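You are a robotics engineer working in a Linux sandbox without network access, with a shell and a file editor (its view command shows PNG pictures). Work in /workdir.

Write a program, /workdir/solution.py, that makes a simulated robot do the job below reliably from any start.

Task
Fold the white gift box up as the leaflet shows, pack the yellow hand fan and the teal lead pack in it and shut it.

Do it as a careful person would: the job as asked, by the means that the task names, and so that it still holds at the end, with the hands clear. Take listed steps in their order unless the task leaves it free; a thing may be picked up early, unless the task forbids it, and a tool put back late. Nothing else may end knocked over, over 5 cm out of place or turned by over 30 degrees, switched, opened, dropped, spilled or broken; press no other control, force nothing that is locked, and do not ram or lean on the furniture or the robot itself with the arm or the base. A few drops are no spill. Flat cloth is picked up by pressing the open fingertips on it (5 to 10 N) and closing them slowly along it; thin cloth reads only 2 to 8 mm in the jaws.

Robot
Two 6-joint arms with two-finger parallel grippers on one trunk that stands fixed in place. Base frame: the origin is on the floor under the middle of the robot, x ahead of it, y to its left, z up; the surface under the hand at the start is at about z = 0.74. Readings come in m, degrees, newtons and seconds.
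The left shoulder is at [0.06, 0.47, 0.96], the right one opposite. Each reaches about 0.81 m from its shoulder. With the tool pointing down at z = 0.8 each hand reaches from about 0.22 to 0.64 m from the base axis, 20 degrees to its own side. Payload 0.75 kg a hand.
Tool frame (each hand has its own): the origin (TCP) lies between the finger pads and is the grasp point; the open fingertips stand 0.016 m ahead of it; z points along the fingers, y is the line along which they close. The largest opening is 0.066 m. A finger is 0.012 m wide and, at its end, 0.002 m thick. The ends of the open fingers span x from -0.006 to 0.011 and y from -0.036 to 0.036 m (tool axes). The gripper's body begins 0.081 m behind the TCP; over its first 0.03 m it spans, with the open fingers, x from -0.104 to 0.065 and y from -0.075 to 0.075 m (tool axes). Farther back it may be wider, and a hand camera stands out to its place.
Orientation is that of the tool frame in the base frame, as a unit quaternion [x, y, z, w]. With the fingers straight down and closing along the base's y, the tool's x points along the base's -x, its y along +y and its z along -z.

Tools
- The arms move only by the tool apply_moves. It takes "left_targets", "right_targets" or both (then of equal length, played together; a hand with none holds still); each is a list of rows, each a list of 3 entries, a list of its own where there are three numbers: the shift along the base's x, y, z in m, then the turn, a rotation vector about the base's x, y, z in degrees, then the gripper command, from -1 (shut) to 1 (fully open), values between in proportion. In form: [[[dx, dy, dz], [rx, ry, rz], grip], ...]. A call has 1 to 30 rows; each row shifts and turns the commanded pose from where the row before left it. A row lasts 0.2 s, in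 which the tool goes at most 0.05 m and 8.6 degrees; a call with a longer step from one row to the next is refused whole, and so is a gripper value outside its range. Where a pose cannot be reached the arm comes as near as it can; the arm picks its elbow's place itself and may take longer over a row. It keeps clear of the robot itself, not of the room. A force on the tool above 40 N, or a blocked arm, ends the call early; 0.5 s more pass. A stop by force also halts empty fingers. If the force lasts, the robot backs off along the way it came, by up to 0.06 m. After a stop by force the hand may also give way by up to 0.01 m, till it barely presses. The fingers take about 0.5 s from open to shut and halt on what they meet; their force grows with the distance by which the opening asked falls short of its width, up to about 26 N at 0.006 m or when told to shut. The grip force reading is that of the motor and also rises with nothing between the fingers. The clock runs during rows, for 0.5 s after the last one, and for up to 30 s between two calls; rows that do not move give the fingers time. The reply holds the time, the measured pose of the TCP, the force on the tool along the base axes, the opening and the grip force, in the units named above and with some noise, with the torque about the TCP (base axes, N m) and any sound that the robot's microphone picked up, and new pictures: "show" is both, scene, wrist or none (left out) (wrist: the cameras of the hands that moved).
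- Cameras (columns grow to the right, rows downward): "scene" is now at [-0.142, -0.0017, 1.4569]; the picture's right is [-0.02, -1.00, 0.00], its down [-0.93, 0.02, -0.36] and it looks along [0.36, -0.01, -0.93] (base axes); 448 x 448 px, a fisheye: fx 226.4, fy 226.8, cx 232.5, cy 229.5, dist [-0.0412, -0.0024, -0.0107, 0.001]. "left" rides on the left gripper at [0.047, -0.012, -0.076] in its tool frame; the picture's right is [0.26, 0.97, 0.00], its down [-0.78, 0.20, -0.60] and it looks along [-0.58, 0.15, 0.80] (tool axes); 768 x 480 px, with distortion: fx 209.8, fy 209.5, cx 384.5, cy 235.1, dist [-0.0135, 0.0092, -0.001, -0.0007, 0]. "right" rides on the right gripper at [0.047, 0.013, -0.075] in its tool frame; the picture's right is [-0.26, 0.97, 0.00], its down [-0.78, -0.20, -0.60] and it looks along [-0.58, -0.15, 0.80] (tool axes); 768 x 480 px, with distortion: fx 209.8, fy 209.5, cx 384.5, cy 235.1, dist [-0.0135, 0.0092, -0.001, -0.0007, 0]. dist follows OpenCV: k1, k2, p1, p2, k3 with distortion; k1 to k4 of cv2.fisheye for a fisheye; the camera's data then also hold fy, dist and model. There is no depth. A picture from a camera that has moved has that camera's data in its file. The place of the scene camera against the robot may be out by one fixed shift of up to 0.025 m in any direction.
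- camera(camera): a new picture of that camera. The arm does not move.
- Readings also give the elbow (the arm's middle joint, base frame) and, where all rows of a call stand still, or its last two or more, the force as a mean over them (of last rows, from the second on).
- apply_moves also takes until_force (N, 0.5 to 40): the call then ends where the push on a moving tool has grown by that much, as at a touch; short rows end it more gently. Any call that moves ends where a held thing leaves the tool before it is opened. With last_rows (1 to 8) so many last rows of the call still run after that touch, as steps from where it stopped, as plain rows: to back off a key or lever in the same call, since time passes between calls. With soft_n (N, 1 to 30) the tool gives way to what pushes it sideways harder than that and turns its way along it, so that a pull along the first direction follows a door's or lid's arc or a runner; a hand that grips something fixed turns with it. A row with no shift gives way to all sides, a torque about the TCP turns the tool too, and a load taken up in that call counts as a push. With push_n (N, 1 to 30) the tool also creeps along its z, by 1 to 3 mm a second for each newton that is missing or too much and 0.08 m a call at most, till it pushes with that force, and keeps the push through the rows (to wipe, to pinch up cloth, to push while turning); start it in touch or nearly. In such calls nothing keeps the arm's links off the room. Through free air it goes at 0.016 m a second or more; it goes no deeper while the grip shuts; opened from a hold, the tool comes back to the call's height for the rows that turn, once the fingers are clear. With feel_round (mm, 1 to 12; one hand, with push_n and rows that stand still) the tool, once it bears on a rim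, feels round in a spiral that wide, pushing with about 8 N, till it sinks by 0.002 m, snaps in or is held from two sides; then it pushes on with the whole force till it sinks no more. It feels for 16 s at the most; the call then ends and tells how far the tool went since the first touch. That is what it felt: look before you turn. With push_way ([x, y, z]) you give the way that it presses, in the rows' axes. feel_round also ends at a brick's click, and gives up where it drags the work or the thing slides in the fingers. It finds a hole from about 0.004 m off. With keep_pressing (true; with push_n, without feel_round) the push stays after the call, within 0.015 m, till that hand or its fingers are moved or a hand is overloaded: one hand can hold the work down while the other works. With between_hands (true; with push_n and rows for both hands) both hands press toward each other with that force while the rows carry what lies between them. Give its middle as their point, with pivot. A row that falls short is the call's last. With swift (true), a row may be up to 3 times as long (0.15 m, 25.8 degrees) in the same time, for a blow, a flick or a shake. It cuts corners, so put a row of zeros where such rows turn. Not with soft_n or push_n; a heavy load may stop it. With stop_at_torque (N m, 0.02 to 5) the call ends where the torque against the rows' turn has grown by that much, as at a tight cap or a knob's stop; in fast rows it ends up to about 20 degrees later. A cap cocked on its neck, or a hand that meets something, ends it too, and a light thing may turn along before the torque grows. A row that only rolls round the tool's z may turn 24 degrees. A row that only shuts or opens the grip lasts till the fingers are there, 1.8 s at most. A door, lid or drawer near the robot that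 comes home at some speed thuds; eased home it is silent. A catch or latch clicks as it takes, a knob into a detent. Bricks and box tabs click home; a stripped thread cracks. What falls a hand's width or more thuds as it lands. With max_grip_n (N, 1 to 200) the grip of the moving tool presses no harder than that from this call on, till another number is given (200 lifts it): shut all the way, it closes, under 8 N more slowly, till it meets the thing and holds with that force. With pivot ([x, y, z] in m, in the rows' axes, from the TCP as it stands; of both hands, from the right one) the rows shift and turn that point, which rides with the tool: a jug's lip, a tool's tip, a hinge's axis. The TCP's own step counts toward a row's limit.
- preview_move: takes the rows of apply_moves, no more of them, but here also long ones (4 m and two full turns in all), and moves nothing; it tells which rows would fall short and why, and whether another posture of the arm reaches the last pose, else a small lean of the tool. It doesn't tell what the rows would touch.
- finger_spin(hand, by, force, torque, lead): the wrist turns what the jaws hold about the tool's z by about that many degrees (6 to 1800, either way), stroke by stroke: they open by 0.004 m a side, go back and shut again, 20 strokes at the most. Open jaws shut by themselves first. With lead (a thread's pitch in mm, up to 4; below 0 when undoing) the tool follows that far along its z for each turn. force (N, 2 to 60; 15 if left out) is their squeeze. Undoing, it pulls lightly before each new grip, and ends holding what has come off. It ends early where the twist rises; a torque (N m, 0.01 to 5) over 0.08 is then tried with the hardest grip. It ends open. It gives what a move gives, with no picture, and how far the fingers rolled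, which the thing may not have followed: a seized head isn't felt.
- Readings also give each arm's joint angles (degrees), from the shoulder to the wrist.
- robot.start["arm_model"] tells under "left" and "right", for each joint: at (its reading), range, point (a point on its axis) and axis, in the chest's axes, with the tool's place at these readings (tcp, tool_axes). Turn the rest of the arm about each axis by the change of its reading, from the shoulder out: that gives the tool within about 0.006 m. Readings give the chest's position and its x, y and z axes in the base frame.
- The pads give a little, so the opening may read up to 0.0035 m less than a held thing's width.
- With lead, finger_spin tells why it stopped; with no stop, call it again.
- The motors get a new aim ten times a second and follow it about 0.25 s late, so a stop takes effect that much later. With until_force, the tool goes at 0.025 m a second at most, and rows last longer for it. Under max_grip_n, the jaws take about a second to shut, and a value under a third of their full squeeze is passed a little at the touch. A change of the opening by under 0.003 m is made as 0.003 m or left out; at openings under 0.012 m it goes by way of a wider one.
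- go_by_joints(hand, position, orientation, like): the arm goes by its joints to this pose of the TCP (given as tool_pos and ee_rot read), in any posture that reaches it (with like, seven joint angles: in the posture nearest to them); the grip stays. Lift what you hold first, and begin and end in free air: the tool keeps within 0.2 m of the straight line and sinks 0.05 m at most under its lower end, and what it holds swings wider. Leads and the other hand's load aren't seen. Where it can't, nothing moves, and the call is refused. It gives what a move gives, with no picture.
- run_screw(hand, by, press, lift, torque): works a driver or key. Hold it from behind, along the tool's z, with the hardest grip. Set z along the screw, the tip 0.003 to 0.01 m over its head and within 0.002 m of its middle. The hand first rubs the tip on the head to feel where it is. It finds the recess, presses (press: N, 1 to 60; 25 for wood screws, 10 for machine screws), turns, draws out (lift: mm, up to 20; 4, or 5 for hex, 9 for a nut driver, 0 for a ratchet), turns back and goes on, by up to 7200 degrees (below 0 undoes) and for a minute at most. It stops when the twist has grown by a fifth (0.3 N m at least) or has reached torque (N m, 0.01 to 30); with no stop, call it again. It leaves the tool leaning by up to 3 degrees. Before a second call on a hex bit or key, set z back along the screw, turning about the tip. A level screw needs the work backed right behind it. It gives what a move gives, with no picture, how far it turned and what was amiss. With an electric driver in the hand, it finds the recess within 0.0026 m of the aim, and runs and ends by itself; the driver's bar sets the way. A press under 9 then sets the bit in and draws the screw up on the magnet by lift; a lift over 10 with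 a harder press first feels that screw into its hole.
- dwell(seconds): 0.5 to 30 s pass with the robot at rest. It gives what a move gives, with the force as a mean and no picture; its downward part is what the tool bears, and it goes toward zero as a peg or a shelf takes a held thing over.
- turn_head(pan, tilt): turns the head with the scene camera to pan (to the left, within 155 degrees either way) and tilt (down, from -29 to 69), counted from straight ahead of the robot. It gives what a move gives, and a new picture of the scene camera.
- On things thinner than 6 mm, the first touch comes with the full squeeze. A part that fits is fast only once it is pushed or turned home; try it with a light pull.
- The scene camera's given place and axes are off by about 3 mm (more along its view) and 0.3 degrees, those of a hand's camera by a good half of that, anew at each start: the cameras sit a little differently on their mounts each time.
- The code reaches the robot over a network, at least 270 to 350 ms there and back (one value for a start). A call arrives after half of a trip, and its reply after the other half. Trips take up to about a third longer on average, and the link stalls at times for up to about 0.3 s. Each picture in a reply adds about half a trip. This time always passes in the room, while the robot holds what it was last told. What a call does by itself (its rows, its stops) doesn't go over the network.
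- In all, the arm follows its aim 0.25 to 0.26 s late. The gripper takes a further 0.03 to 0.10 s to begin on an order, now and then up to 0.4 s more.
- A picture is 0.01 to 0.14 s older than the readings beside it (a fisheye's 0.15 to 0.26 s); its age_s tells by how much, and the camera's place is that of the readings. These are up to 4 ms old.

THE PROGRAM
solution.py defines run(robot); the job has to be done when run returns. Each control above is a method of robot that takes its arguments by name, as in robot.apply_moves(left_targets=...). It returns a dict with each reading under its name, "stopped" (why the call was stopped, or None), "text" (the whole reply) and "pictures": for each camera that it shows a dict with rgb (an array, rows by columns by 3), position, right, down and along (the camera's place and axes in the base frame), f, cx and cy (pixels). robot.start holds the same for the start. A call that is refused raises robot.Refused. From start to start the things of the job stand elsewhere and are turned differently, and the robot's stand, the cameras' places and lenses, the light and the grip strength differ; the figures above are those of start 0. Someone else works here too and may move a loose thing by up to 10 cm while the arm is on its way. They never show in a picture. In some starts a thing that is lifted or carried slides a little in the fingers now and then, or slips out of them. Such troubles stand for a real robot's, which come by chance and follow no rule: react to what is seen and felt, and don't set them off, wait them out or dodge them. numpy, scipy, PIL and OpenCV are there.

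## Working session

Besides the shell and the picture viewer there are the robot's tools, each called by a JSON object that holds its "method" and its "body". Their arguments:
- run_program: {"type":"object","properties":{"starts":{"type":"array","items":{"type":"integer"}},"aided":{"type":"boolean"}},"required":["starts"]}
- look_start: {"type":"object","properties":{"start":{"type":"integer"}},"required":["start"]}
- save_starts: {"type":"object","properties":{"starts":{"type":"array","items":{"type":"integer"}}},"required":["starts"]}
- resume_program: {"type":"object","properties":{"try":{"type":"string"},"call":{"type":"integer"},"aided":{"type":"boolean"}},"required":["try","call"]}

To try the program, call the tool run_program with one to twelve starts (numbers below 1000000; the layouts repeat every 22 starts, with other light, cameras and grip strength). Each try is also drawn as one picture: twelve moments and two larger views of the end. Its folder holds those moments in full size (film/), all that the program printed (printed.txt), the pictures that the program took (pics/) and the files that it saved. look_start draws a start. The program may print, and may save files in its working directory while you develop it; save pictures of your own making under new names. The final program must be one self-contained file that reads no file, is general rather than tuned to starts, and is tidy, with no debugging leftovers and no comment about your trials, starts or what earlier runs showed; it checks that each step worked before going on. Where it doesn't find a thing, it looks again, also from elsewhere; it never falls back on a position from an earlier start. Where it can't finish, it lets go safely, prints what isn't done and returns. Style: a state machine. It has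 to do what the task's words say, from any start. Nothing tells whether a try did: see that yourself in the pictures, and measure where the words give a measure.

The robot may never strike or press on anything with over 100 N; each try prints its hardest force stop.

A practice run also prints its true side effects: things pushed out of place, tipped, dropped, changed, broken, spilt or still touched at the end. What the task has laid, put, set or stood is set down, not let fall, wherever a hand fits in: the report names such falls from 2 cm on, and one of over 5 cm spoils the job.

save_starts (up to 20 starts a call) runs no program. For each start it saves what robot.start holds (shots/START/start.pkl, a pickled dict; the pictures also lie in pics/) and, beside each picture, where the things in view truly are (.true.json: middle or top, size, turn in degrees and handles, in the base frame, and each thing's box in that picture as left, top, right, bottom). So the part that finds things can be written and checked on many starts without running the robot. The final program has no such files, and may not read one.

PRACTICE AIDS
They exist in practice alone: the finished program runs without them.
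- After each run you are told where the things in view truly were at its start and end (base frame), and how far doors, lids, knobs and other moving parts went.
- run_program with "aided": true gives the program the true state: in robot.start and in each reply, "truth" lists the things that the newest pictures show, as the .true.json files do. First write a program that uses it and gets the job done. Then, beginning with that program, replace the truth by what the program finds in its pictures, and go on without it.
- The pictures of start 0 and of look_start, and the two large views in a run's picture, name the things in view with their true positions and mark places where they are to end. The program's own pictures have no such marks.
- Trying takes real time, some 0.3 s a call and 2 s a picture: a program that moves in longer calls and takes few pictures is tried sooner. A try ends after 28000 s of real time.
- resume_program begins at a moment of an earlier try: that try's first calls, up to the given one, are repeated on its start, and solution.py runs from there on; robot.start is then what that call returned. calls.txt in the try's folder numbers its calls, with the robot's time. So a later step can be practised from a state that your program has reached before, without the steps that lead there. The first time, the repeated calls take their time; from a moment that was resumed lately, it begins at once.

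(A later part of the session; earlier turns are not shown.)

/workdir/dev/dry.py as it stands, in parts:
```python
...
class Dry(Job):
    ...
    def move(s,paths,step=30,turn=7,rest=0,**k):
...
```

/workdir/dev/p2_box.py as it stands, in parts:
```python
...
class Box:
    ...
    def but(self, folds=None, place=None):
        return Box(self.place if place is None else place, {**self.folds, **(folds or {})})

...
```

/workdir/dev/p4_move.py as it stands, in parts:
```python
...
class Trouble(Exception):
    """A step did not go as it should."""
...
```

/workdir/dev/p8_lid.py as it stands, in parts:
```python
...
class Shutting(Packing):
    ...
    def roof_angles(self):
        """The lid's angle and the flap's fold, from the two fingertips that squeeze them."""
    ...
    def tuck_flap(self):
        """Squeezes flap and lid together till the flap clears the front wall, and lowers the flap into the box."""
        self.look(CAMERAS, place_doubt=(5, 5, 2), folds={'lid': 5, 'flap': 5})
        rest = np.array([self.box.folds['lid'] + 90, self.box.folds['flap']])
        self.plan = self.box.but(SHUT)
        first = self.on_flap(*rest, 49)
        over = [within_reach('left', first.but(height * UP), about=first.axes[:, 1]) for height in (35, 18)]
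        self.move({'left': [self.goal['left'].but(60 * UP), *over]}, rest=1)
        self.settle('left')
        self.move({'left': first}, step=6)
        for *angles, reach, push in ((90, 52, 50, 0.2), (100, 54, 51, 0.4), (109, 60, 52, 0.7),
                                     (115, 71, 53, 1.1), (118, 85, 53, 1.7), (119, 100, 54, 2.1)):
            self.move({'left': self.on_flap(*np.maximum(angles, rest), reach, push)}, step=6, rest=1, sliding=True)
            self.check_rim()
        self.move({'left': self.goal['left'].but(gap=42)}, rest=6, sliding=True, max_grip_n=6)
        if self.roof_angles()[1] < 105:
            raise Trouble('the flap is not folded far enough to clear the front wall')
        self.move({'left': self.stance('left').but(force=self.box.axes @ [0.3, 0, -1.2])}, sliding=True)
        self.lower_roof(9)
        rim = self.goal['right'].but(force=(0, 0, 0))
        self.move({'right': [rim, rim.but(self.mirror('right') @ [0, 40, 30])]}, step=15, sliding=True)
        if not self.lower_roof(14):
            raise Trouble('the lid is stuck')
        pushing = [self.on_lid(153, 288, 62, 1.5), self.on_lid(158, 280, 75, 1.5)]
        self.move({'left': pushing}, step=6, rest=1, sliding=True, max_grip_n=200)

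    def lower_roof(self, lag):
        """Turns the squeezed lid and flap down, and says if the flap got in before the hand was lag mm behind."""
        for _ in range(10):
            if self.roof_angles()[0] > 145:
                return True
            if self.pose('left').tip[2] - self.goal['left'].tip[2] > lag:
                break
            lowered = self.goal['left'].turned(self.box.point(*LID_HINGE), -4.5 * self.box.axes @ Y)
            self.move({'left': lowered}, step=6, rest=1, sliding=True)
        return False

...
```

```bash
cd /workdir && cp -r dev dev_bak_091 && python3 - <<'EOF'
p='dev/p8_lid.py'; s=open(p).read()
old='''        self.move({'left': self.goal['left'].but(gap=42)}, rest=6, sliding=True, max_grip_n=6)
        if self.roof_angles()[1] < 105:
            raise Trouble('the flap is not folded far enough to clear the front wall')
'''
new='''        self.squeeze_roof()
'''
assert old in s
s=s.replace(old,new)
s=s.replace('''    def lower_roof(self, lag):''','''    def squeeze_roof(self):
        """Closes the jaws on lid and flap, but not so far that the flap would lose the spring that holds the lid."""
        for gap in (54, 50, 46, 42):
            self.move({'left': self.goal['left'].but(gap=gap)}, rest=3, sliding=True, max_grip_n=6)
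            if self.roof_angles()[1] > 120:
                break
        if self.roof_angles()[1] < 105:
            raise Trouble('the flap is not folded far enough to clear the front wall')

    def lower_roof(self, lag):''')
open(p,'w').write(s)
EOF
dev/dall 2 "swing,tuck,press"; ./mr b1; cat dev/p6_job.py dev/p7_pack.py
```

```text
2 (312, 18, 4)
  244 travel<press_lid {lf-1/flap: 0.0}

# ---------------------------------------------------------------- folding

SIDE_HINGE = np.array([0, HALF_L, CARD / 2])
PRESS = CARD + 1.5                      # height of fingertips that rest on the flat card
BITE = 10.0                             # how far past the inner crease of a side wall the jaws clamp it
TWIST = {'back': 157, 'front': 133}     # how far the ears of each wall are turned in
MIDDLE = np.array([290.0, 0, 0])        # where both hands reach the flat blank
WORK = np.array([398.0, 0, 0])          # where the front wall clears the robot's trunk
SURVEY = ((330, 200, 160, 80), (420, 130, 140, 40, 35, 20), (380, 130, 120, 0, 10, -10), (310, 130, 110, 50, 30))


def ears_of(wall, angle):
    return {f'{hand} {wall} ear': angle for hand in HANDS}


class Folding(Hands):
    """Creases spring back by two fifths and more, so each is folded well past the angle that it is to keep."""

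    def __init__(self, robot):
        super().__init__(robot)
        self.near, self.far = HANDS     # the hands that take the first and the second wing
        self.creased = set()            # the walls that have been creased

    def find_box(self):
        for pan, tilt in ((0, 62), (0, 68), (20, 55), (-20, 55)):
            self.call('turn_head', pan=pan, tilt=tilt)
            for camera in CAMERAS:
                box = find_blank(self.view(camera))
                if box:
                    return box
        raise Trouble('the flat box is nowhere to be seen')

    def survey(self):
        """Finds the flat blank, and learns from its edges how far the arms and cameras are out."""
        self.sight = Sight()
        self.box = self.plan = None
        for hand, s in SIDE.items():
            self.jump(hand, lookout(hand, 330, 330 * s, 220))
        box = self.find_box()
        views, middle = [self.view('scene')], np.clip(box.place[1], -60, 60)
        for x, y, *rest in SURVEY:
            self.move({hand: lookout(hand, x, middle + s * y, *rest) for hand, s in SIDE.items()}, rest=1, show='wrist')
            views += [self.view(hand) for hand in HANDS]
        for hand in HANDS:
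            own = [view for view in views if view.name == hand]
            self.sight.fingertips[hand] = (own[0], fingertip_pixels(own))
        agreeing = self.sight.fit(views, box, (40, 30, 20, 12, 6, 3, 3), learn=True)
        self.goal = {hand: self.pose(hand).but(gap=OPEN) for hand in HANDS}
        if agreeing < 600:
            raise Trouble('the pictures of the flat box do not agree')
        self.box = self.plan = box
        self.near, self.far = sorted(HANDS, key=self.way_to_wing)

    # The wings of the lid, which also serve as handles

    def hold_blank(self, hand):
        """Holds the flat blank down by its back wall, as near to the middle as the arm reaches."""
        spots = (70, 30), (70, 65), (70, 100), (20, 100)
        poses = [within_reach(hand, self.at(hand, [x, y, PRESS]), 26) for x, y in spots]
        self.pin(hand, next((pose for pose in poses if not stretched(hand, pose)), poses[-1]))

    def crease_wing(self, hand):
        """Scoops a wing off the table and irons it onto the lid, so that it stands up by itself."""
        self.go_aside(hand)
        self.hold_blank(OTHER[hand])
        self.plan = self.box.but({hand + ' wing': 88})
        finger = self.scoop(hand, (190, 110), Y, 65.5)
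        over = [finger(angle, 42, gap=36) for angle in (100, 120, 140, 158)]
        self.move({hand: [finger(88, 42, gap=30), *over, finger(172, 42, down=3, gap=36)]}, step=12, rest=1)
        self.move({hand: [finger(*at, gap=50) for at in ((150, 46), (125, 62), (105, 85), (85, 105))]}, step=20, rest=2)

    def wing_grip(self, hand, box, gap=0, out=0, force=(0, 0, 0)):
        along = -X * sin(6) - Y * cos(6)
        pose = self.at(hand, [181, 135, 0] - along * out, along, -UP, gap, 0, force, box.frames()[hand + ' wing'])
        return within_reach(hand, pose, about=pose.axes[:, 1])

    def way_to_wing(self, hand):
        return np.linalg.norm(self.wing_grip(hand, self.box).tip - shoulder(hand))

    def take_wing(self, hand):
        """Pinches a wing from above, after creasing it if it does not stand up yet."""
        if self.box.folds[hand + ' wing'] < 55:
            self.crease_wing(hand)
        self.plan = self.box.but({hand + ' wing': 88})
        self.travel({hand: self.wing_grip(hand, self.plan, 50, 55)})
        self.move({hand: [self.wing_grip(hand, self.plan, gap) for gap in (50, 0)]}, step=15, rest=3)
        self.check_pinch(hand, 'wing')
        self.box = self.plan

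    def carry(self, hand, place):
        """Slides the box to a place by the wing that is in the jaws, sets it flat and lets go."""
        def leaning(more):
            back = max(self.box.folds['back'], 82) + more
            return self.box.but({'back': back, 'lid': 3 - back} if 'back' in self.creased else {})

        self.plan, flat = leaning(0).but(place=place), leaning(4).but(place=place)
        sliding = [self.wing_grip(hand, box) for box in leaning(0).on_the_way(place, 5)]
        self.move({hand: sliding}, step=10, turn=3, rest=1)
        self.check_pinch(hand, 'wing')
        self.move({hand: self.wing_grip(hand, flat)}, step=10, rest=1)
        self.move({hand: [self.wing_grip(hand, flat, 40, out) for out in (0, 45)]}, step=15)
        self.box = self.plan

    def centre_blank(self):
        self.take_wing(self.near)
        self.let_go(self.far)
        self.carry(self.near, MIDDLE)
        self.inspect([self.far])

    # The long walls and their ears

    def crease_back_wall(self):
        """Folds the back wall over the floor by a wing, with the lid kept level, and presses the crease."""
        hand, other = self.far, self.near

        def grip(back, lid, wing, bend=0, press=0):
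            """With the back wall and the lid at these angles to the table."""
            box = self.box.but({'back': back, 'lid': lid - back, hand + ' wing': wing})
            return self.wing_grip(hand, box, force=arc(0, X, back + 90, bend) - arc(0, X, back, press))

        def presser(back, lid):
            return self.at(other, arc(arc(np.array([HALF_W, 70, CARD + 2]), X, back, HEIGHT), X, lid, 12), lean(14))

        self.plan = creased = self.box.but({'back': 82, 'lid': -79, hand + ' wing': 88, **ears_of('back', -25)})
        self.hold(other, self.at(other, [-16, 25, PRESS], lean(14)))
        raising = [(20, 20, 70, 1), (45, 42, 45, 1), (65, 45, 35, 1.5), (45, 5, 35), (45, -5, 40)]
        tipping = [(70, 0, 50, 2, 2), (92, 5, 60, 2.5, 2), (114, 13, 73, 2.5, 3)]
        for stage in raising + tipping if self.box.folds['back'] < 50 else tipping:
            self.move({hand: grip(*stage)}, step=8, turn=4, rest=1)
            self.check_pinch(hand, 'wing')
        self.move({other: [self.pose(other).but(gap=0), presser(150, 26).but(95 * UP)]})
        self.move({hand: [grip(130, 18, 80, 2, 1), grip(150, 26, 88, 2.5)]}, step=8, turn=4)
        self.check_pinch(hand, 'wing')
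        self.move({other: presser(150, 26).but(4 * UP)}, rest=1)
        for down in (6, 12, 18):
            self.move({hand: grip(164, 31, 88, 1), other: presser(164, 31).but(force=-down * UP)}, step=6, rest=2)
        self.move({hand: grip(155, 28, 88, 2), other: presser(150, 26).but(20 * UP)})
        self.go_aside(other)
        self.move({hand: [grip(145, 22, 88, 1.8), grip(120, 12, 88, 1), grip(88, 3, 88)]}, step=10, rest=1)
        self.verify([other], 'back', 'lid')
        self.box = self.plan = creased
        self.creased.add('back')

    def fold_back_wall(self):
        self.take_wing(self.far)
        if 'back' not in self.creased:
            self.crease_back_wall()
        self.carry(self.far, WORK)
        self.confirm('back', 'lid')

    def fold_front_wall(self):
        """Scoops the front wall up, and presses it down onto the floor with the pad of one finger."""
        hand, other = 'right', 'left'

        def pusher(angle, y=76, radius=56, down=0):
            point = arc(np.array([-HALF_W, y, 0]), -X, angle, radius) - arc(0, -X, angle + 90, 2)
            return self.at(hand, point, lean(8, 12), -X, 30, 1, -down * UP)

        if self.box.folds['front'] > 66:
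            return
        self.pin(other, self.at(other, [40, 36, PRESS], lean(10, 2), -X), -2 * X)
        self.plan = self.box.but({'front': 88, **ears_of('front', -32)})
        self.scoop(hand, (-HALF_W, 55), -X, HEIGHT, tilt=5)
        pushing = [pusher(86, 55), *map(pusher, (86, 100, 120, 140, 155)), pusher(166, down=7)]
        self.move({hand: pushing}, step=10, rest=1)
        for down in (12, 18):
            self.move({hand: pusher(166, down=down)}, rest=2)
        self.move({hand: [*map(pusher, (145, 120, 95)), pusher(85, radius=95)]}, step=12)
        self.go_aside(hand)
        self.let_go(other)
        self.confirm('front')

    def ear_grip(self, hand, wall, ear, slant=88, gap=0, out=0, force=(0, 0, 0)):
        """The pose that holds an ear from above, with the ear and its wall at these angles."""
        s, name = 1 if wall == 'back' else -1, f'{hand} {wall} ear'
        frame = self.box.but({wall: slant, name: ear}).frames()[name]
        along = -s * X * cos(12) - Y * sin(12)
        return self.at(hand, [s * (HALF_W + 49 + out), 149, 0], along, -UP * s, gap, 0, force, frame)

    def pinch_ears(self, wall, *hands):
        def grip(hand, gap, out=0):
            return self.ear_grip(hand, wall, self.box.folds[f'{hand} {wall} ear'], self.box.folds[wall], gap, out)

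        self.travel({hand: grip(hand, 36, 45) for hand in hands})
        self.move({hand: [grip(hand, 36), grip(hand, 0)] for hand in hands}, step=12, rest=3)
        for hand in hands:
            self.check_pinch(hand, wall + ' ear')

    def turn_in_ears(self, wall):
        """Pinches both ears of a wall and twists them in, each while the other hand steadies the box."""
        def twist(hand, start, end, count):
            return [self.ear_grip(hand, wall, ear) for ear in np.linspace(start, end, count)[1:]]

        rest = 0.59 * (TWIST[wall] - 12)
        self.pinch_ears(wall, *HANDS)
        self.plan = self.box.but(ears_of(wall, rest))
        self.move({hand: twist(hand, self.box.folds[f'{hand} {wall} ear'], 80, 8) for hand in HANDS}, rest=1)
        for hand in HANDS:
            self.move({hand: twist(hand, 80, TWIST[wall], 5)}, rest=1)
            self.check_pinch(hand, wall + ' ear')
            self.move({hand: twist(hand, TWIST[wall], rest, 4)})
        leaving = {hand: [self.ear_grip(hand, wall, rest, gap=22, out=out) for out in (0, 45)] for hand in HANDS}
        self.move(leaving, step=15, rest=1)
        self.confirm(*ears_of(wall, rest))

    def squeeze_front_ears(self):
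        """Straddles the front wall and its ears with both hands, and squeezes the ears flat against it."""
        def jaws(hand, x, y, gap):
            return self.at(hand, [x, y, 48], lean(8), -X, gap, 1)

        self.plan = self.box.but(ears_of('front', 88))
        self.travel({hand: jaws(hand, -64, 158, 38) for hand in HANDS})
        squeezing = (-64, 125, 38), (-58, 98, 32), (-55, 90, 11)
        leaving = (-55, 98, 30), (-55, 125, 32), (-58, 150, 38)
        for stages, rest in (squeezing, 3), (leaving, 1):
            self.move({hand: [jaws(hand, *stage) for stage in stages] for hand in HANDS}, step=8, rest=rest)
        self.confirm(*ears_of('front', 88))

    # The double side walls

    def side_pose(self, hand, outer, top, inner, radius, gap=0, tool=None, finger=0, off=0, ahead=4, force=(0, 0, 0)):
        """A pose at the inner side wall, with outer wall, top strip and inner wall at these angles to the table."""
        point = arc(arc(arc(SIDE_HINGE, Y, outer, 75.1), Y, top, 4.7), Y, inner, radius) - arc(0, Y, inner + 90, off)
        tool = inner if tool is None else tool
        return self.at(hand, point, X * sin(ahead) - arc(0, Y, tool, 1), -arc(0, Y, tool + 90, 1), gap, finger, force)

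    def crease_side(self, hand):
        """Creases the top of a side wall. The inner crease is the weaker one, so the jaws clamp it flat meanwhile."""
        at = partial(self.side_pose, hand)

        def clamp(*stages):
            return [at(outer, tool, tool, -6) for outer, tool in stages]

        self.scoop(hand, (0, 198), Y, 73.5, tilt=5, depth=64, firm=0.6)
        straightening = (20, 28, 88), (45, 50, 89), (70, 72, 90), (89, 89, 90)
        self.move({hand: [at(*angles, 9) for angles in straightening]}, step=10, rest=1)
        self.move({hand: [at(89, 89, 90, radius, 14, finger=-1, off=1) for radius in (9, -BITE)]}, step=6, rest=1)
        self.move({hand: at(88, 90, 90, -BITE)}, rest=3)
        self.move({hand: clamp((65, 92), (40, 96), (20, 100), (7, 104))}, step=8, rest=1)
        self.check_pinch(hand, 'side wall')
        raising = clamp((25, 104), (42, 107), (58, 114), (42, 106))
        self.move({hand: [*raising, at(42, 106, 106, -6, 20)]}, step=8, rest=1)
        self.move({hand: at(38, 104, 100, 95, 36)}, step=15, rest=1)
        self.creased.add(hand)

    def square_back_wall(self, hand):
        """Changes from pressing on the floor to holding the back wall upright, and the box down, by an ear."""
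        self.let_go(hand)
        self.look([hand])
        self.pinch_ears('back', hand)
        self.move({hand: self.ear_grip(hand, 'back', 86, 88.5, force=-2 * UP)}, step=4, turn=3, rest=1)
        self.move({hand: self.pose(hand).but(gap=0, force=self.mirror(hand) @ (-1.5 * Y - 13 * UP))}, rest=1)

    def ease_back_wall(self, hand, angle):
        """Unloads the ear that holds the box, and leans the back wall out so that the side's top drops past it."""
        pose = self.pose(hand).but(gap=0, force=-2 * UP)
        self.move({hand: pose.turned(self.box.point(HALF_W, 0, 0), self.box.axes @ Y * angle)}, step=4, rest=1)

    def roll_side(self, hand, first):
        """Raises the outer wall with one finger, and with the other rolls the inner wall over the ears into the box."""
        def lifting(outer, radius=64, tool=35):
            point = arc(SIDE_HINGE, Y, outer, radius) - arc(0, Y, outer + 90, 1)
            return self.at(hand, point, -arc(0, Y, tool, 1), -arc(0, Y, tool + 90, 1), OPEN, 1)

        def rolling(inner, tool, radius, ahead):
            tip = self.local(hand, self.side_pose(hand, 90, 170, inner, radius, off=0.75).tip)
            gap = (119 - tip[1]) / sin(tool)
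            return self.side_pose(hand, 90, 170, inner, radius, gap, tool, -1, 0.75, ahead, -0.5 * Y)

        clear = self.side_pose(hand, 30, 81, 95, 105, gap=40, tool=60, off=25, ahead=0)
        self.move({hand: [clear, lifting(22, 140), lifting(12, 115)]}, step=20)
        self.move({hand: [lifting(17, 72), lifting(42, 66)]}, step=8, rest=1)
        if first:
            self.square_back_wall(OTHER[hand])
        self.move({hand: [lifting(65), lifting(80), lifting(90, tool=40)]}, step=8, rest=1)
        for stage in ((165, 42, 24, 0), (185, 50, 27, 4), (210, 64, 32, 9),
                      (235, 80, 36, 15), (252, 88, 38, 15), (261, 90, 38, 15)):
            self.move({hand: rolling(*stage)}, step=6, turn=4, rest=1, sliding=True)

    def seat_side(self, hand, first):
        """Squeezes the double wall and wipes down along it, till its two tabs click into the floor's slots."""
        def straddle(z, gap, down=0):
            return self.at(hand, [0, 116, z], lean(0, 15), Y, gap, 0, -down * UP)

        for grip, ease in ((14, 3), (18, 2), (18, -2), (22, 3)):
            self.move({hand: straddle(42, 14)}, sliding=True)
            self.move({hand: straddle(42, 0)}, rest=6, sliding=True, max_grip_n=grip)
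            if first:
                self.move({hand: straddle(42, 0, 4)}, sliding=True)
                self.ease_back_wall(OTHER[hand], ease)
            self.move({hand: [straddle(42, 0, 12), straddle(28, 0, 12)]}, step=3, rest=1, sliding=True)
            self.move({hand: self.pose(hand).but(gap=15)}, rest=2, sliding=True, max_grip_n=200)
            if self.clicks >= 2:
                return self.move({hand: straddle(110, 20)}, step=15)
        raise Trouble(f'the {hand} side wall did not click')

    def fold_side(self, hand):
        """The first side needs the back wall held square; after that it squares the box for the second."""
        other, first = OTHER[hand], hand == HANDS[0]
        layers = [f'{hand} {panel}' for panel in ('outer', 'top', 'inner')]
        if layers[0] in self.latched:
            return
        self.pin(other, self.at(other, [0, 45, PRESS], lean(10), -X), -1.5 * Y)
        self.plan = self.box.but(dict.fromkeys(layers, 60))
        if hand not in self.creased:
            self.clicks = 0
            self.crease_side(hand)
        self.roll_side(hand, first)
        self.seat_side(hand, first)
        self.latched.update(layers, ('front', 'back', hand + ' front ear', hand + ' back ear'))
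        self.box = self.plan = self.box.but(dict.fromkeys(self.latched, 90))
        if first:
            leaving = [self.ear_grip(other, 'back', 86, 90, gap, out) for gap, out in ((0, 0), (22, 0), (22, 45))]
            self.move({other: leaving}, step=15)
        else:
            self.move({other: [self.pose(other).but(rise * UP, gap=0) for rise in (0, 15)]})
        self.confirm()


# ---------------------------------------------------------------- packing

GRIPPER_CORNERS = np.array([(x, s * y, -z) for s in (1, -1) for x, y, z in (
    (-104, 22, 104), (65, 22, 88), (-33, 75, 94), (28, 75, 94), (-32, 56, 66), (32, 56, 66))])
LOW, HIGH = 18, 102     # how high a thing is carried over the table, and over the box's walls


def strain(hand, pose):
    """How ill a pose suits the arm: a wrist straight or near its stop, a stretched elbow, a hand near the trunk."""
    q = pose.joints(hand)
    if q is None:
        return 1000
    corners = pose.tip + GRIPPER_CORNERS @ pose.axes.T
    room = np.hypot(np.maximum(corners[:, 0] - TRUNK_X, 0), np.maximum(corners[:, 2] - TRUNK_Z, 0)).min()
    return abs(q[5]) / 10 + 5 * np.maximum([2 * (abs(q[5]) - 160), 45 - q[2], 18 - q[4], 2 * (26 - room)], 0).sum()


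class Grip:
    """A hand's way to hold a thing that lies at `place`: which way round (1 or -1), and leaning how far outward."""

    def __init__(self, hand, thing, place, flip, away):
        self.hand, self.thing, self.place, self.away = hand, thing, place, away
        self.axes = to_matrix(rot_z(-place[2]) @ Y * away) @ tool_axes(lean(0, -10), Y * flip)
        self.tip = thing.grip + 25 * abs(self.axes[2, 1]) * UP

    def pose(self, place, gap=0, rise=0, cant=(0, 0, 0)):
        R = rot_z(place[2])
        return Pose([place[0], place[1], TABLE + rise] + R @ self.tip, R @ to_matrix(cant) @ self.axes, gap)


def best_grip(thing, place, goals, cant):
    """Of the ways to hold a thing and the goals to set it down at, those that suit the arm best."""
    def awkwardness(way):
        grip, goal = way
        return 3 * grip.away + strain(hand, grip.pose(grip.place)) + strain(hand, grip.pose(goal, cant=cant))

    hand = 'left' if place[1] > 0 else 'right'
    grips = [Grip(hand, thing, place + [0, 0, turn], flip, away)
             for turn in thing.yaws for flip in (1, -1) for away in (0, 12, 22)]
    return min(((grip, goal) for grip in grips for goal in goals), key=awkwardness)


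class Packing(Folding):

    def __init__(self, robot):
        super().__init__(robot)
        self.places = {}    # where each thing was last seen or put
        self.load = None    # the grip on the thing that is carried

    def seek(self, thing):
        """Where a thing lies, as the cameras see it from one place or another."""
        for x, y, spin in ((330, 380, 0), (380, 160, 0), (460, 480, 45), (330, 300, 90)):
            self.travel({hand: lookout(hand, x, y * s, 230, spin) for hand, s in SIDE.items()})
            quality, place = max((find_thing(thing, self.view(camera)) for camera in CAMERAS), key=lambda find: find[0])
            if quality > 0.45:
                return place
        raise Trouble(f'the {thing.name} is nowhere to be seen')

    def locate(self, thing):
        if thing not in self.places:
            self.places[thing] = self.seek(thing)
        return self.places[thing]

    def lies_still(self, grip, slack):
        """Has the hand's camera find the thing, and tells whether it lies where the grip expects it."""
        thing = grip.thing
        quality, seen = find_thing(thing, self.view(grip.hand), grip.place, self.inside(grip.place))
        if quality < 0.25:
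            self.places.pop(thing, None)
            return False
        turn = thing.turn(grip.place, seen)
        shift = np.linalg.norm(seen[:2] - grip.place[:2])
        self.places[thing] = grip.place = np.array([*seen[:2], grip.place[2] + turn])
        return shift < slack and abs(turn) < slack

    def take(self, thing, goals, cant=(0, 0, 0)):
        """Picks a thing up so that it can be set down at one of the goals. Gives the grip and that goal."""
        for _ in range(8):
            grip, goal = best_grip(thing, self.locate(thing), goals, cant)
            hand, above = grip.hand, grip.pose(grip.place, OPEN, 62)
            if self.goal[OTHER[hand]].shift_to(above) < 120:
                self.go_aside(OTHER[hand])
            if self.goal[hand].shift_to(above) > 45 or self.goal[hand].turn_to(above) > 25:
                self.travel({hand: above})
            else:
                self.move({hand: above}, rest=2)
            if not self.lies_still(grip, 7):
                continue
            self.move({hand: grip.pose(grip.place, OPEN, 45)})
            self.settle(hand)
            if not self.lies_still(grip, 6):
                continue
            room = 16 if self.inside(grip.place) else 26
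            self.move({hand: [grip.pose(grip.place, gap) for gap in (thing.width + room, 0)]}, step=12, rest=4)
            if self.holds(grip):
                self.load = grip
                del self.places[thing]
                return grip, goal
            self.move({hand: [grip.pose(grip.place, OPEN, rise) for rise in (0, 0, 62)]}, step=15)
        raise Trouble(f'the {thing.name} could not be picked up')

    def holds(self, grip):
        return abs(self.gap(grip.hand) / grip.thing.width - 1) < 0.19

    def bear(self, grip, path, **options):
        """Moves a held thing, and makes sure that it is still in the jaws."""
        self.move({grip.hand: path}, **options)
        if not self.holds(grip):
            raise Trouble(f'the {grip.thing.name} has slipped out of the jaws')

    def fetch(self, grip, goal, rise=LOW):
        """Carries a thing level over the table, turning it the way that the wrist can go."""
        hand, place = grip.hand, grip.place
        before, after = (within_reach(hand, grip.pose(at)).joints(hand) for at in (place, goal))
        if before is None or after is None:
            raise Trouble('a pose is out of reach')
        turn, turned = wrap(goal[2] - place[2]), SIDE[hand] * (after - before) @ [-1, 0, 0, 0, 0, 1]
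        end = [*goal[:2], place[2] + turn + 360 * round((turned - turn) / 360)]
        self.bear(grip, within_reach(hand, grip.pose(place, 0, rise)), step=8)
        stages = np.linspace(place, end, 7)[1:]
        self.bear(grip, [within_reach(hand, grip.pose(stage, 0, rise)) for stage in stages], step=25)

    def lower(self, grip, pose):
        """Lowers a thing till it is borne, which is short of the pose if it has slid. Gives the pose reached."""
        for rise in (11, 5, 0):
            self.bear(grip, pose.but(rise * UP), step=5, rest=1)
            early = self.pose(grip.hand).tip[2] - self.goal[grip.hand].tip[2]
            if early > 2.5:
                return pose.but((rise + early) * UP)
        return pose

    def release(self, grip, pose):
        """Opens the jaws a little, and draws them back along the fingers and up."""
        pose = pose.but(gap=self.gap(grip.hand) + 10)
        self.move({grip.hand: pose}, rest=2)
        self.load = None
        back = pose.but(-35 * pose.axes[:, 2])
        self.move({grip.hand: [back, within_reach(grip.hand, back.but(65 * UP))]}, step=15, rest=1)

    def put_down(self, grip, place):
        self.settle(grip.hand)
        self.release(grip, self.lower(grip, grip.pose(place, 0, 1)))
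        self.places[grip.thing] = place

    def in_the_way(self, thing):
        """Whether a thing lies where the hands will work, or where the blank passes on its way to the middle."""
        place = self.locate(thing)
        points = np.vstack(thing.solids(place))
        swept = any((np.abs(box.local(points)[:, :2]) < [80, 295]).all(1).any()
                    for box in self.box.on_the_way(MIDDLE, 6))
        return swept or np.abs(points[:, 1]).min() < thing.clear or place[0] < TRUNK_X + 130

    def clear_table(self):
        for thing in filter(self.in_the_way, THINGS):
            y = np.sign(self.places[thing][1]) * (thing.clear + 55)
            grip, goal = self.take(thing, [np.array([420, y, yaw]) for yaw in (0, 180)])
            self.fetch(grip, goal)
            self.put_down(grip, goal)

    def in_box(self, x, y, yaw):
        return np.array([*self.box.point(x, y, 0)[:2], self.box.place[2] + yaw])

    def inside(self, place, margin=0):
        return (np.abs(self.box.local([*place[:2], TABLE])[:2]) < np.add([HALF_W, HALF_L], margin)).all()

    def seen_inside(self, thing):
        """Looks down into the box, and tells whether the thing is there."""
        x, y, yaw = self.box.place
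        self.travel({'left': within_reach('left', lookout('left', x, y + 100, 190, 90 - yaw))})
        quality, place = find_thing(thing, self.view('left'), self.box.place, boxed=True)
        self.go_aside('left')
        if quality > 0.3 and self.inside(place):
            self.places[thing] = place
        return thing in self.places

    def bedded(self, thing):
        """Whether the thing lies about where it belongs in the box, and clear of the flap's way."""
        bed, place = self.in_box(*thing.bed), self.places[thing]
        room = self.box.local(np.vstack(thing.solids(place)))[:, 0].min() + HALF_W
        return np.linalg.norm(place[:2] - bed[:2]) < thing.leeway and abs(thing.turn(bed, place)) < 25 and room > 2

    def lay(self, thing):
        """Takes a thing from wherever it lies, and sets it down on its bed in the box."""
        grip, _ = self.take(thing, [self.in_box(*thing.bed)], thing.cant)
        hand = grip.hand
        self.inspect([OTHER[hand]])
        bed, beside = self.in_box(*thing.bed), self.in_box(0, 260 * SIDE[hand], thing.bed[2])

        def at(place, rise):
            return grip.pose(place, 0, rise + CARD + thing.prop, thing.cant)

        if self.inside(grip.place, (400, 90)):
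            self.fetch(grip, bed, HIGH)
        else:
            self.fetch(grip, beside)
            self.bear(grip, at(beside, HIGH), step=35)
        self.bear(grip, within_reach(hand, at(bed, HIGH)), step=35)
        self.settle(hand)
        self.bear(grip, [at(bed, 40), at(bed, 18)], step=12, rest=1)
        pose = self.lower(grip, at(bed, 0))
        if thing.nudge:
            pose = pose.but(self.box.axes @ X * thing.nudge)
            self.bear(grip, pose, step=4, rest=2)
        self.release(grip, pose)
        self.confirm()

    def pack(self, thing):
        """Lays a thing in the box, a second time if it lies badly. One that has slipped onto its bed is left there."""
        for _ in range(2):
            if thing not in self.places and self.seen_inside(thing) and self.bedded(thing):
                return
            self.lay(thing)
        if not self.seen_inside(thing):
            raise Trouble(f'the {thing.name} is not in the box')
```

{"method": "run_program", "body": {"starts": [136,137,138,139,140,141,142,143,144,145,153,150], "aided": true}}

```text
start 136: the program ran to its end; ended at 767 s after 344 calls; force stops 0; side effects: none; picture: runs/092_start136/film.png
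truly, at the start (base frame, m): white gift box middle [0.338, -0.105, 0.741], turned -60.0 degrees; yellow hand fan middle [0.51, 0.328, 0.774], turned 47.0 degrees; white gift box inside top [0.342, -0.103, 0.742], turned -60.0 degrees; teal lead pack middle [0.312, -0.442, 0.751], turned -11.0 degrees; white gift box right inner wall middle [0.457, -0.308, 0.741], turned to 0.0 degrees (shut 90.0, open 0.0); white gift box right wall top middle [0.437, -0.274, 0.741], turned to 0.0 degrees (shut 90.0, open 0.0); white gift box right front ear middle [0.332, -0.271, 0.741], turned to -0.0 degrees (shut 90.0, open 0.0); white gift box right outer wall middle [0.417, -0.24, 0.741], turned to -0.0 degrees (shut 90.0, open 0.0); white gift box left outer wall middle [0.26, 0.029, 0.741], turned to -0.0 degrees (shut 90.0, open 0.0); white gift box left wall top middle [0.24, 0.064, 0.741], turned to 0.0 degrees (shut 90.0, open 0.0); white gift box left back ear middle [0.345, 0.06, 0.741], turned to 0.0 degrees (shut 90.0, open 0.0); white gift box right back ear middle [0.486, -0.181, 0.741], turned to 0.0 degrees (shut 90.0, open 0.0); white gift box left inner wall middle [0.22, 0.098, 0.741], turned to 0.0 degrees (shut 90.0, open 0.0); white gift box left front ear middle [0.191, -0.03, 0.741], turned to -0.0 degrees (shut 90.0, open 0.0); white gift box left lid wing middle [0.425, 0.105, 0.741], turned to 0.0 degrees (shut 90.0, open 0.0); white gift box front wall middle [0.26, -0.151, 0.741], turned to -0.0 degrees (shut 90.0, open 0.0)
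truly, at the end (base frame, m): white gift box right wall top middle [0.389, -0.123, 0.816], turned to 96.0 degrees (shut 90.0, open 0.0); white gift box left wall top middle [0.388, 0.11, 0.816], turned to 85.8 degrees (shut 90.0, open 0.0); white gift box right lid wing middle [0.39, -0.115, 0.786], turned to 94.4 degrees (shut 90.0, open 0.0); white gift box right outer wall middle [0.389, -0.125, 0.779], turned to 89.7 degrees (shut 90.0, open 0.0); white gift box left lid wing middle [0.389, 0.102, 0.786], turned to 93.6 degrees (shut 90.0, open 0.0); white gift box left outer wall middle [0.388, 0.112, 0.779], turned to 89.7 degrees (shut 90.0, open 0.0); white gift box right inner wall middle [0.389, -0.12, 0.779], turned to 84.1 degrees (shut 90.0, open 0.0); white gift box left inner wall middle [0.388, 0.107, 0.779], turned to 93.6 degrees (shut 90.0, open 0.0); white gift box lid middle [0.388, -0.007, 0.814], turned to 91.3 degrees (shut 90.0, open 0.0); white gift box back wall middle [0.441, -0.007, 0.779], turned to 91.0 degrees (shut 90.0, open 0.0); white gift box front wall middle [0.335, -0.007, 0.778], turned to 89.4 degrees (shut 90.0, open 0.0); white gift box tuck flap middle [0.337, -0.007, 0.777], turned to 88.4 degrees (shut 90.0, open 0.0); gift box leaflet middle [0.767, -0.099, 0.873], turned -91.0 degrees
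truly, parts that move: white gift box right inner wall turns from 90 (shut) to 0 (open) degrees: 0 at the start, 0 to 107 on the way, 84.1 at the end; white gift box right wall top turns from 90 (shut) to 0 (open) degrees: 0 at the start, -0.1 to 100.5 on the way, 96 at the end; white gift box right front ear turns from 90 (shut) to 0 (open) degrees: -0 at the start, -75.7 to 160.9 on the way, 89.5 at the end; white gift box right outer wall turns from 90 (shut) to 0 (open) degrees: -0 at the start, -0.3 to 89.8 on the way, 89.7 at the end; white gift box left outer wall turns from 90 (shut) to 0 (open) degrees: -0 at the start, -0 to 90.1 on the way, 89.7 at the end; white gift box left wall top turns from 90 (shut) to 0 (open) degrees: 0 at the start, -1.7 to 88.6 on the way, 85.8 at the end; white gift box left back ear turns from 90 (shut) to 0 (open) degrees: 0 at the start, -71 to 151.5 on the way, 89.5 at the end; white gift box right back ear turns from 90 (shut) to 0 (open) degrees: 0 at the start, -71 to 153.5 on the way, 89.5 at the end
Done: the box is folded, packed and shut.
n344 real 947 (388, -7, 0.0, 0) lid=91

start 137: the program ran to its end; ended at 816 s after 373 calls; force stops 1, the hardest at 40 N; side effects: none; picture: runs/092_start137/film.png
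truly, at the start (base frame, m): white gift box middle [0.341, 0.078, 0.741], turned -114.0 degrees; yellow hand fan middle [0.553, 0.484, 0.774], turned 107.0 degrees; white gift box inside top [0.344, 0.076, 0.742], turned -114.0 degrees; teal lead pack middle [0.51, -0.275, 0.751], turned -106.0 degrees; white gift box right back ear middle [0.366, -0.086, 0.741], turned to 0.0 degrees (shut 90.0, open 0.0); white gift box right outer wall middle [0.278, -0.065, 0.741], turned to -0.0 degrees (shut 90.0, open 0.0); white gift box right wall top middle [0.262, -0.101, 0.741], turned to 0.0 degrees (shut 90.0, open 0.0); white gift box back wall middle [0.424, 0.041, 0.741], turned to -0.0 degrees (shut 90.0, open 0.0); white gift box right lid wing middle [0.45, -0.122, 0.741], turned to 0.0 degrees (shut 90.0, open 0.0); white gift box right inner wall middle [0.246, -0.137, 0.741], turned to 0.0 degrees (shut 90.0, open 0.0); white gift box right front ear middle [0.203, -0.014, 0.741], turned to -0.0 degrees (shut 90.0, open 0.0); white gift box lid middle [0.506, 0.005, 0.741], turned to -0.0 degrees (shut 90.0, open 0.0); white gift box front wall middle [0.258, 0.115, 0.741], turned to -0.0 degrees (shut 90.0, open 0.0); white gift box left front ear middle [0.315, 0.242, 0.741], turned to -0.0 degrees (shut 90.0, open 0.0); white gift box left wall top middle [0.42, 0.257, 0.741], turned to 0.0 degrees (shut 90.0, open 0.0); white gift box left outer wall middle [0.404, 0.221, 0.741], turned to -0.0 degrees (shut 90.0, open 0.0)
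truly, at the end (base frame, m): white gift box middle [0.376, -0.006, 0.741], turned -92.0 degrees; white gift box right wall top middle [0.373, -0.122, 0.816], turned to 96.9 degrees (shut 90.0, open 0.0); white gift box left wall top middle [0.38, 0.111, 0.816], turned to 87.7 degrees (shut 90.0, open 0.0); white gift box right lid wing middle [0.374, -0.114, 0.786], turned to 92.7 degrees (shut 90.0, open 0.0); white gift box right outer wall middle [0.372, -0.124, 0.779], turned to 89.7 degrees (shut 90.0, open 0.0); white gift box left lid wing middle [0.381, 0.103, 0.786], turned to 92.4 degrees (shut 90.0, open 0.0); white gift box right inner wall middle [0.373, -0.119, 0.779], turned to 82.6 degrees (shut 90.0, open 0.0); white gift box left outer wall middle [0.38, 0.113, 0.779], turned to 89.7 degrees (shut 90.0, open 0.0); white gift box left inner wall middle [0.38, 0.108, 0.779], turned to 91.8 degrees (shut 90.0, open 0.0); white gift box lid middle [0.376, -0.006, 0.814], turned to 91.2 degrees (shut 90.0, open 0.0); white gift box back wall middle [0.429, -0.007, 0.779], turned to 91.0 degrees (shut 90.0, open 0.0); white gift box front wall middle [0.322, -0.004, 0.778], turned to 89.3 degrees (shut 90.0, open 0.0); white gift box tuck flap middle [0.325, -0.004, 0.777], turned to 88.4 degrees (shut 90.0, open 0.0); gift box leaflet middle [0.758, 0.031, 0.873], turned -93.0 degrees
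truly, parts that move: white gift box right back ear turns from 90 (shut) to 0 (open) degrees: 0 at the start, -67 to 152.3 on the way, 89.5 at the end; white gift box right outer wall turns from 90 (shut) to 0 (open) degrees: -0 at the start, -0 to 90.4 on the way, 89.7 at the end; white gift box right wall top turns from 90 (shut) to 0 (open) degrees: 0 at the start, -2.4 to 99.8 on the way, 96.9 at the end; white gift box back wall turns from 90 (shut) to 0 (open) degrees: -0 at the start, -0 to 163.1 on the way, 91 at the end; white gift box right lid wing turns from 90 (shut) to 0 (open) degrees: 0 at the start, 0 to 172 on the way, 92.7 at the end; white gift box right inner wall turns from 90 (shut) to 0 (open) degrees: 0 at the start, 0 to 107.5 on the way, 82.6 at the end; white gift box right front ear turns from 90 (shut) to 0 (open) degrees: -0 at the start, -75.6 to 164.2 on the way, 89.5 at the end; white gift box lid turns from 90 (shut) to 0 (open) degrees: -0 at the start, -140 to 91.3 on the way, 91.2 at the end
Done: the box is folded, packed and shut.
n373 real 991 (376, -6, -2.0, 0) lid=91

start 138: the program ran to its end; ended at 814 s after 368 calls; force stops 1, the hardest at 40 N; side effects: none; picture: runs/092_start138/film.png
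truly, at the start (base frame, m): white gift box middle [0.259, 0.034, 0.741], turned -104.0 degrees; yellow hand fan middle [0.428, 0.422, 0.774], turned 74.0 degrees; white gift box inside top [0.263, 0.033, 0.742], turned -104.0 degrees; teal lead pack middle [0.42, -0.283, 0.751], turned 80.0 degrees; white gift box left inner wall middle [0.315, 0.262, 0.741], turned to 0.0 degrees (shut 90.0, open 0.0); white gift box left wall top middle [0.305, 0.224, 0.741], turned to 0.0 degrees (shut 90.0, open 0.0); white gift box left back ear middle [0.379, 0.149, 0.741], turned to 0.0 degrees (shut 90.0, open 0.0); white gift box left outer wall middle [0.296, 0.186, 0.741], turned to -0.0 degrees (shut 90.0, open 0.0); white gift box right back ear middle [0.313, -0.123, 0.741], turned to 0.0 degrees (shut 90.0, open 0.0); white gift box right outer wall middle [0.222, -0.118, 0.741], turned to -0.0 degrees (shut 90.0, open 0.0); white gift box right wall top middle [0.213, -0.156, 0.741], turned to 0.0 degrees (shut 90.0, open 0.0); white gift box left lid wing middle [0.468, 0.126, 0.741], turned to 0.0 degrees (shut 90.0, open 0.0); white gift box back wall middle [0.348, 0.012, 0.741], turned to -0.0 degrees (shut 90.0, open 0.0); white gift box right inner wall middle [0.204, -0.194, 0.741], turned to 0.0 degrees (shut 90.0, open 0.0); white gift box right lid wing middle [0.402, -0.143, 0.741], turned to 0.0 degrees (shut 90.0, open 0.0); white gift box right front ear middle [0.139, -0.081, 0.741], turned to -0.0 degrees (shut 90.0, open 0.0)
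truly, at the end (base frame, m): white gift box right wall top middle [0.38, -0.123, 0.816], turned to 96.9 degrees (shut 90.0, open 0.0); white gift box left wall top middle [0.378, 0.11, 0.816], turned to 87.7 degrees (shut 90.0, open 0.0); white gift box right lid wing middle [0.381, -0.114, 0.786], turned to 95.9 degrees (shut 90.0, open 0.0); white gift box right outer wall middle [0.38, -0.125, 0.779], turned to 89.7 degrees (shut 90.0, open 0.0); white gift box right inner wall middle [0.38, -0.12, 0.779], turned to 82.6 degrees (shut 90.0, open 0.0); white gift box left lid wing middle [0.379, 0.103, 0.786], turned to 89.7 degrees (shut 90.0, open 0.0); white gift box left outer wall middle [0.378, 0.112, 0.779], turned to 89.7 degrees (shut 90.0, open 0.0); white gift box left inner wall middle [0.378, 0.107, 0.779], turned to 91.7 degrees (shut 90.0, open 0.0); white gift box lid middle [0.379, -0.007, 0.814], turned to 91.2 degrees (shut 90.0, open 0.0); white gift box back wall middle [0.432, -0.006, 0.779], turned to 91.0 degrees (shut 90.0, open 0.0); white gift box front wall middle [0.325, -0.007, 0.778], turned to 89.3 degrees (shut 90.0, open 0.0); white gift box tuck flap middle [0.327, -0.007, 0.777], turned to 88.4 degrees (shut 90.0, open 0.0); gift box leaflet middle [0.714, 0.03, 0.873], turned -88.0 degrees; manual carton middle [0.7, -0.45, 0.795], turned -88.0 degrees
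truly, parts that move: white gift box left inner wall turns from 90 (shut) to 0 (open) degrees: 0 at the start, -0.3 to 114.8 on the way, 91.7 at the end; white gift box left wall top turns from 90 (shut) to 0 (open) degrees: 0 at the start, -3.7 to 94 on the way, 87.7 at the end; white gift box left back ear turns from 90 (shut) to 0 (open) degrees: 0 at the start, -76.9 to 150.9 on the way, 89.5 at the end; white gift box left outer wall turns from 90 (shut) to 0 (open) degrees: -0 at the start, -0.3 to 90.4 on the way, 89.7 at the end; white gift box right back ear turns from 90 (shut) to 0 (open) degrees: 0 at the start, -76.9 to 156.7 on the way, 89.5 at the end; white gift box right outer wall turns from 90 (shut) to 0 (open) degrees: -0 at the start, -0 to 90.3 on the way, 89.7 at the end; white gift box right wall top turns from 90 (shut) to 0 (open) degrees: 0 at the start, -3 to 98 on the way, 96.9 at the end; white gift box left lid wing turns from 90 (shut) to 0 (open) degrees: 0 at the start, 0 to 172 on the way, 89.7 at the end
Done: the box is folded, packed and shut.
n368 real 949 (379, -7, 0.0, 0) lid=91

start 139: the program ran to its end; ended at 793 s after 356 calls; force stops 0; side effects: none; picture: runs/092_start139/film.png
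truly, at the start (base frame, m): white gift box middle [0.337, 0.009, 0.741], turned -99.0 degrees; yellow hand fan middle [0.54, 0.305, 0.774], turned -92.0 degrees; white gift box inside top [0.341, 0.009, 0.742], turned -99.0 degrees; teal lead pack middle [0.391, -0.346, 0.751], turned -88.0 degrees; white gift box left outer wall middle [0.361, 0.164, 0.741], turned to -0.0 degrees (shut 90.0, open 0.0); white gift box left front ear middle [0.27, 0.161, 0.741], turned to -0.0 degrees (shut 90.0, open 0.0); white gift box left wall top middle [0.367, 0.203, 0.741], turned to 0.0 degrees (shut 90.0, open 0.0); white gift box left back ear middle [0.446, 0.134, 0.741], turned to 0.0 degrees (shut 90.0, open 0.0); white gift box left inner wall middle [0.373, 0.242, 0.741], turned to 0.0 degrees (shut 90.0, open 0.0); white gift box front wall middle [0.247, 0.023, 0.741], turned to -0.0 degrees (shut 90.0, open 0.0); white gift box back wall middle [0.427, -0.005, 0.741], turned to -0.0 degrees (shut 90.0, open 0.0); white gift box right front ear middle [0.227, -0.115, 0.741], turned to -0.0 degrees (shut 90.0, open 0.0); white gift box right outer wall middle [0.313, -0.145, 0.741], turned to -0.0 degrees (shut 90.0, open 0.0); white gift box right wall top middle [0.307, -0.184, 0.741], turned to 0.0 degrees (shut 90.0, open 0.0); white gift box left lid wing middle [0.537, 0.119, 0.741], turned to 0.0 degrees (shut 90.0, open 0.0); white gift box right inner wall middle [0.301, -0.223, 0.741], turned to 0.0 degrees (shut 90.0, open 0.0)
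truly, at the end (base frame, m): white gift box right wall top middle [0.382, -0.118, 0.816], turned to 91.5 degrees (shut 90.0, open 0.0); white gift box left wall top middle [0.377, 0.114, 0.816], turned to 86.6 degrees (shut 90.0, open 0.0); white gift box right lid wing middle [0.383, -0.111, 0.786], turned to 92.3 degrees (shut 90.0, open 0.0); white gift box right outer wall middle [0.382, -0.121, 0.779], turned to 89.7 degrees (shut 90.0, open 0.0); white gift box left outer wall middle [0.377, 0.116, 0.779], turned to 89.7 degrees (shut 90.0, open 0.0); white gift box right inner wall middle [0.382, -0.116, 0.779], turned to 87.9 degrees (shut 90.0, open 0.0); white gift box left inner wall middle [0.377, 0.111, 0.779], turned to 92.9 degrees (shut 90.0, open 0.0); white gift box lid middle [0.38, -0.002, 0.814], turned to 91.2 degrees (shut 90.0, open 0.0); white gift box back wall middle [0.433, -0.001, 0.779], turned to 91.0 degrees (shut 90.0, open 0.0); white gift box front wall middle [0.326, -0.003, 0.778], turned to 89.3 degrees (shut 90.0, open 0.0); white gift box tuck flap middle [0.328, -0.003, 0.777], turned to 88.4 degrees (shut 90.0, open 0.0); gift box leaflet middle [0.76, -0.001, 0.873], turned -86.0 degrees
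truly, parts that move: white gift box left outer wall turns from 90 (shut) to 0 (open) degrees: -0 at the start, -0.2 to 90.3 on the way, 89.7 at the end; white gift box left front ear turns from 90 (shut) to 0 (open) degrees: -0 at the start, -73.9 to 165.9 on the way, 89.5 at the end; white gift box left wall top turns from 90 (shut) to 0 (open) degrees: 0 at the start, -3.8 to 92 on the way, 86.6 at the end; white gift box left back ear turns from 90 (shut) to 0 (open) degrees: 0 at the start, -69.1 to 153.3 on the way, 89.5 at the end; white gift box left inner wall turns from 90 (shut) to 0 (open) degrees: 0 at the start, -0.3 to 107.5 on the way, 92.9 at the end; white gift box front wall turns from 90 (shut) to 0 (open) degrees: -0 at the start, -0 to 163.2 on the way, 89.3 at the end; white gift box back wall turns from 90 (shut) to 0 (open) degrees: -0 at the start, -0 to 163.7 on the way, 91 at the end; white gift box right front ear turns from 90 (shut) to 0 (open) degrees: -0 at the start, -73.9 to 159.5 on the way, 89.5 at the end
Done: the box is folded, packed and shut.
n356 real 937 (380, -2, 1.0, 0) lid=91

start 140: the program ran to its end; ended at 779 s after 345 calls; force stops 0; side effects: none; picture: runs/092_start140/film.png
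truly, at the start (base frame, m): white gift box middle [0.296, -0.035, 0.741], turned -106.0 degrees; yellow hand fan middle [0.388, 0.401, 0.774], turned 90.0 degrees; white gift box inside top [0.3, -0.036, 0.742], turned -106.0 degrees; teal lead pack middle [0.542, -0.295, 0.751], turned -152.0 degrees; white gift box left inner wall middle [0.362, 0.191, 0.741], turned to 0.0 degrees (shut 90.0, open 0.0); white gift box left wall top middle [0.351, 0.153, 0.741], turned to 0.0 degrees (shut 90.0, open 0.0); white gift box left outer wall middle [0.34, 0.115, 0.741], turned to -0.0 degrees (shut 90.0, open 0.0); white gift box left back ear middle [0.421, 0.074, 0.741], turned to 0.0 degrees (shut 90.0, open 0.0); white gift box left front ear middle [0.249, 0.124, 0.741], turned to -0.0 degrees (shut 90.0, open 0.0); white gift box left lid wing middle [0.508, 0.047, 0.741], turned to 0.0 degrees (shut 90.0, open 0.0); white gift box right back ear middle [0.343, -0.194, 0.741], turned to 0.0 degrees (shut 90.0, open 0.0); white gift box back wall middle [0.384, -0.06, 0.741], turned to -0.0 degrees (shut 90.0, open 0.0); white gift box right outer wall middle [0.253, -0.185, 0.741], turned to -0.0 degrees (shut 90.0, open 0.0); white gift box right wall top middle [0.242, -0.223, 0.741], turned to 0.0 degrees (shut 90.0, open 0.0); white gift box right lid wing middle [0.432, -0.218, 0.741], turned to 0.0 degrees (shut 90.0, open 0.0); white gift box lid middle [0.47, -0.085, 0.741], turned to -0.0 degrees (shut 90.0, open 0.0)
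truly, at the end (base frame, m): white gift box middle [0.376, -0.006, 0.741], turned -90.0 degrees; white gift box left wall top middle [0.376, 0.11, 0.816], turned to 87.1 degrees (shut 90.0, open 0.0); white gift box right wall top middle [0.376, -0.122, 0.816], turned to 96.8 degrees (shut 90.0, open 0.0); white gift box left lid wing middle [0.378, 0.104, 0.786], turned to 90.3 degrees (shut 90.0, open 0.0); white gift box right lid wing middle [0.377, -0.114, 0.786], turned to 93.9 degrees (shut 90.0, open 0.0); white gift box left outer wall middle [0.376, 0.113, 0.779], turned to 89.7 degrees (shut 90.0, open 0.0); white gift box right outer wall middle [0.376, -0.125, 0.779], turned to 89.7 degrees (shut 90.0, open 0.0); white gift box left inner wall middle [0.376, 0.107, 0.779], turned to 92.4 degrees (shut 90.0, open 0.0); white gift box right inner wall middle [0.376, -0.119, 0.779], turned to 82.8 degrees (shut 90.0, open 0.0); white gift box lid middle [0.376, -0.006, 0.814], turned to 91.5 degrees (shut 90.0, open 0.0); white gift box back wall middle [0.429, -0.006, 0.779], turned to 90.8 degrees (shut 90.0, open 0.0); white gift box front wall middle [0.322, -0.006, 0.778], turned to 89.3 degrees (shut 90.0, open 0.0); white gift box tuck flap middle [0.324, -0.006, 0.777], turned to 88.2 degrees (shut 90.0, open 0.0); gift box leaflet middle [0.757, 0.025, 0.873], turned -91.0 degrees
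truly, parts that move: white gift box left inner wall turns from 90 (shut) to 0 (open) degrees: 0 at the start, -0.2 to 106 on the way, 92.4 at the end; white gift box left wall top turns from 90 (shut) to 0 (open) degrees: 0 at the start, -1.9 to 91.9 on the way, 87.1 at the end; white gift box left outer wall turns from 90 (shut) to 0 (open) degrees: -0 at the start, -0.2 to 90.3 on the way, 89.7 at the end; white gift box left back ear turns from 90 (shut) to 0 (open) degrees: 0 at the start, -75.7 to 153.3 on the way, 89.5 at the end; white gift box left front ear turns from 90 (shut) to 0 (open) degrees: -0 at the start, -74.7 to 166.1 on the way, 89.5 at the end; white gift box left lid wing turns from 90 (shut) to 0 (open) degrees: 0 at the start, 0 to 172 on the way, 90.3 at the end; white gift box right back ear turns from 90 (shut) to 0 (open) degrees: 0 at the start, -75.7 to 153.3 on the way, 89.5 at the end; white gift box back wall turns from 90 (shut) to 0 (open) degrees: -0 at the start, -0 to 165.7 on the way, 90.8 at the end
Done: the box is folded, packed and shut.
n345 real 947 (376, -6, 0.0, 0) lid=92

start 141: the program ran to its end; ended at 789 s after 354 calls; force stops 0; side effects: none; picture: runs/092_start141/film.png
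truly, at the start (base frame, m): white gift box middle [0.299, -0.058, 0.741], turned -105.0 degrees; yellow hand fan middle [0.451, 0.248, 0.774], turned -67.0 degrees; white gift box inside top [0.303, -0.059, 0.742], turned -105.0 degrees; teal lead pack middle [0.295, -0.485, 0.751], turned -116.0 degrees; white gift box right lid wing middle [0.439, -0.237, 0.741], turned to 0.0 degrees (shut 90.0, open 0.0); white gift box left front ear middle [0.249, 0.1, 0.741], turned to -0.0 degrees (shut 90.0, open 0.0); white gift box left outer wall middle [0.339, 0.093, 0.741], turned to -0.0 degrees (shut 90.0, open 0.0); white gift box left wall top middle [0.349, 0.132, 0.741], turned to 0.0 degrees (shut 90.0, open 0.0); white gift box right back ear middle [0.35, -0.216, 0.741], turned to 0.0 degrees (shut 90.0, open 0.0); white gift box front wall middle [0.212, -0.035, 0.741], turned to -0.0 degrees (shut 90.0, open 0.0); white gift box left back ear middle [0.421, 0.055, 0.741], turned to 0.0 degrees (shut 90.0, open 0.0); white gift box left inner wall middle [0.359, 0.17, 0.741], turned to 0.0 degrees (shut 90.0, open 0.0); white gift box right inner wall middle [0.24, -0.285, 0.741], turned to 0.0 degrees (shut 90.0, open 0.0); white gift box back wall middle [0.388, -0.081, 0.741], turned to -0.0 degrees (shut 90.0, open 0.0); manual carton middle [0.7, -0.55, 0.795], turned -88.0 degrees; white gift box right wall top middle [0.25, -0.247, 0.741], turned to 0.0 degrees (shut 90.0, open 0.0)
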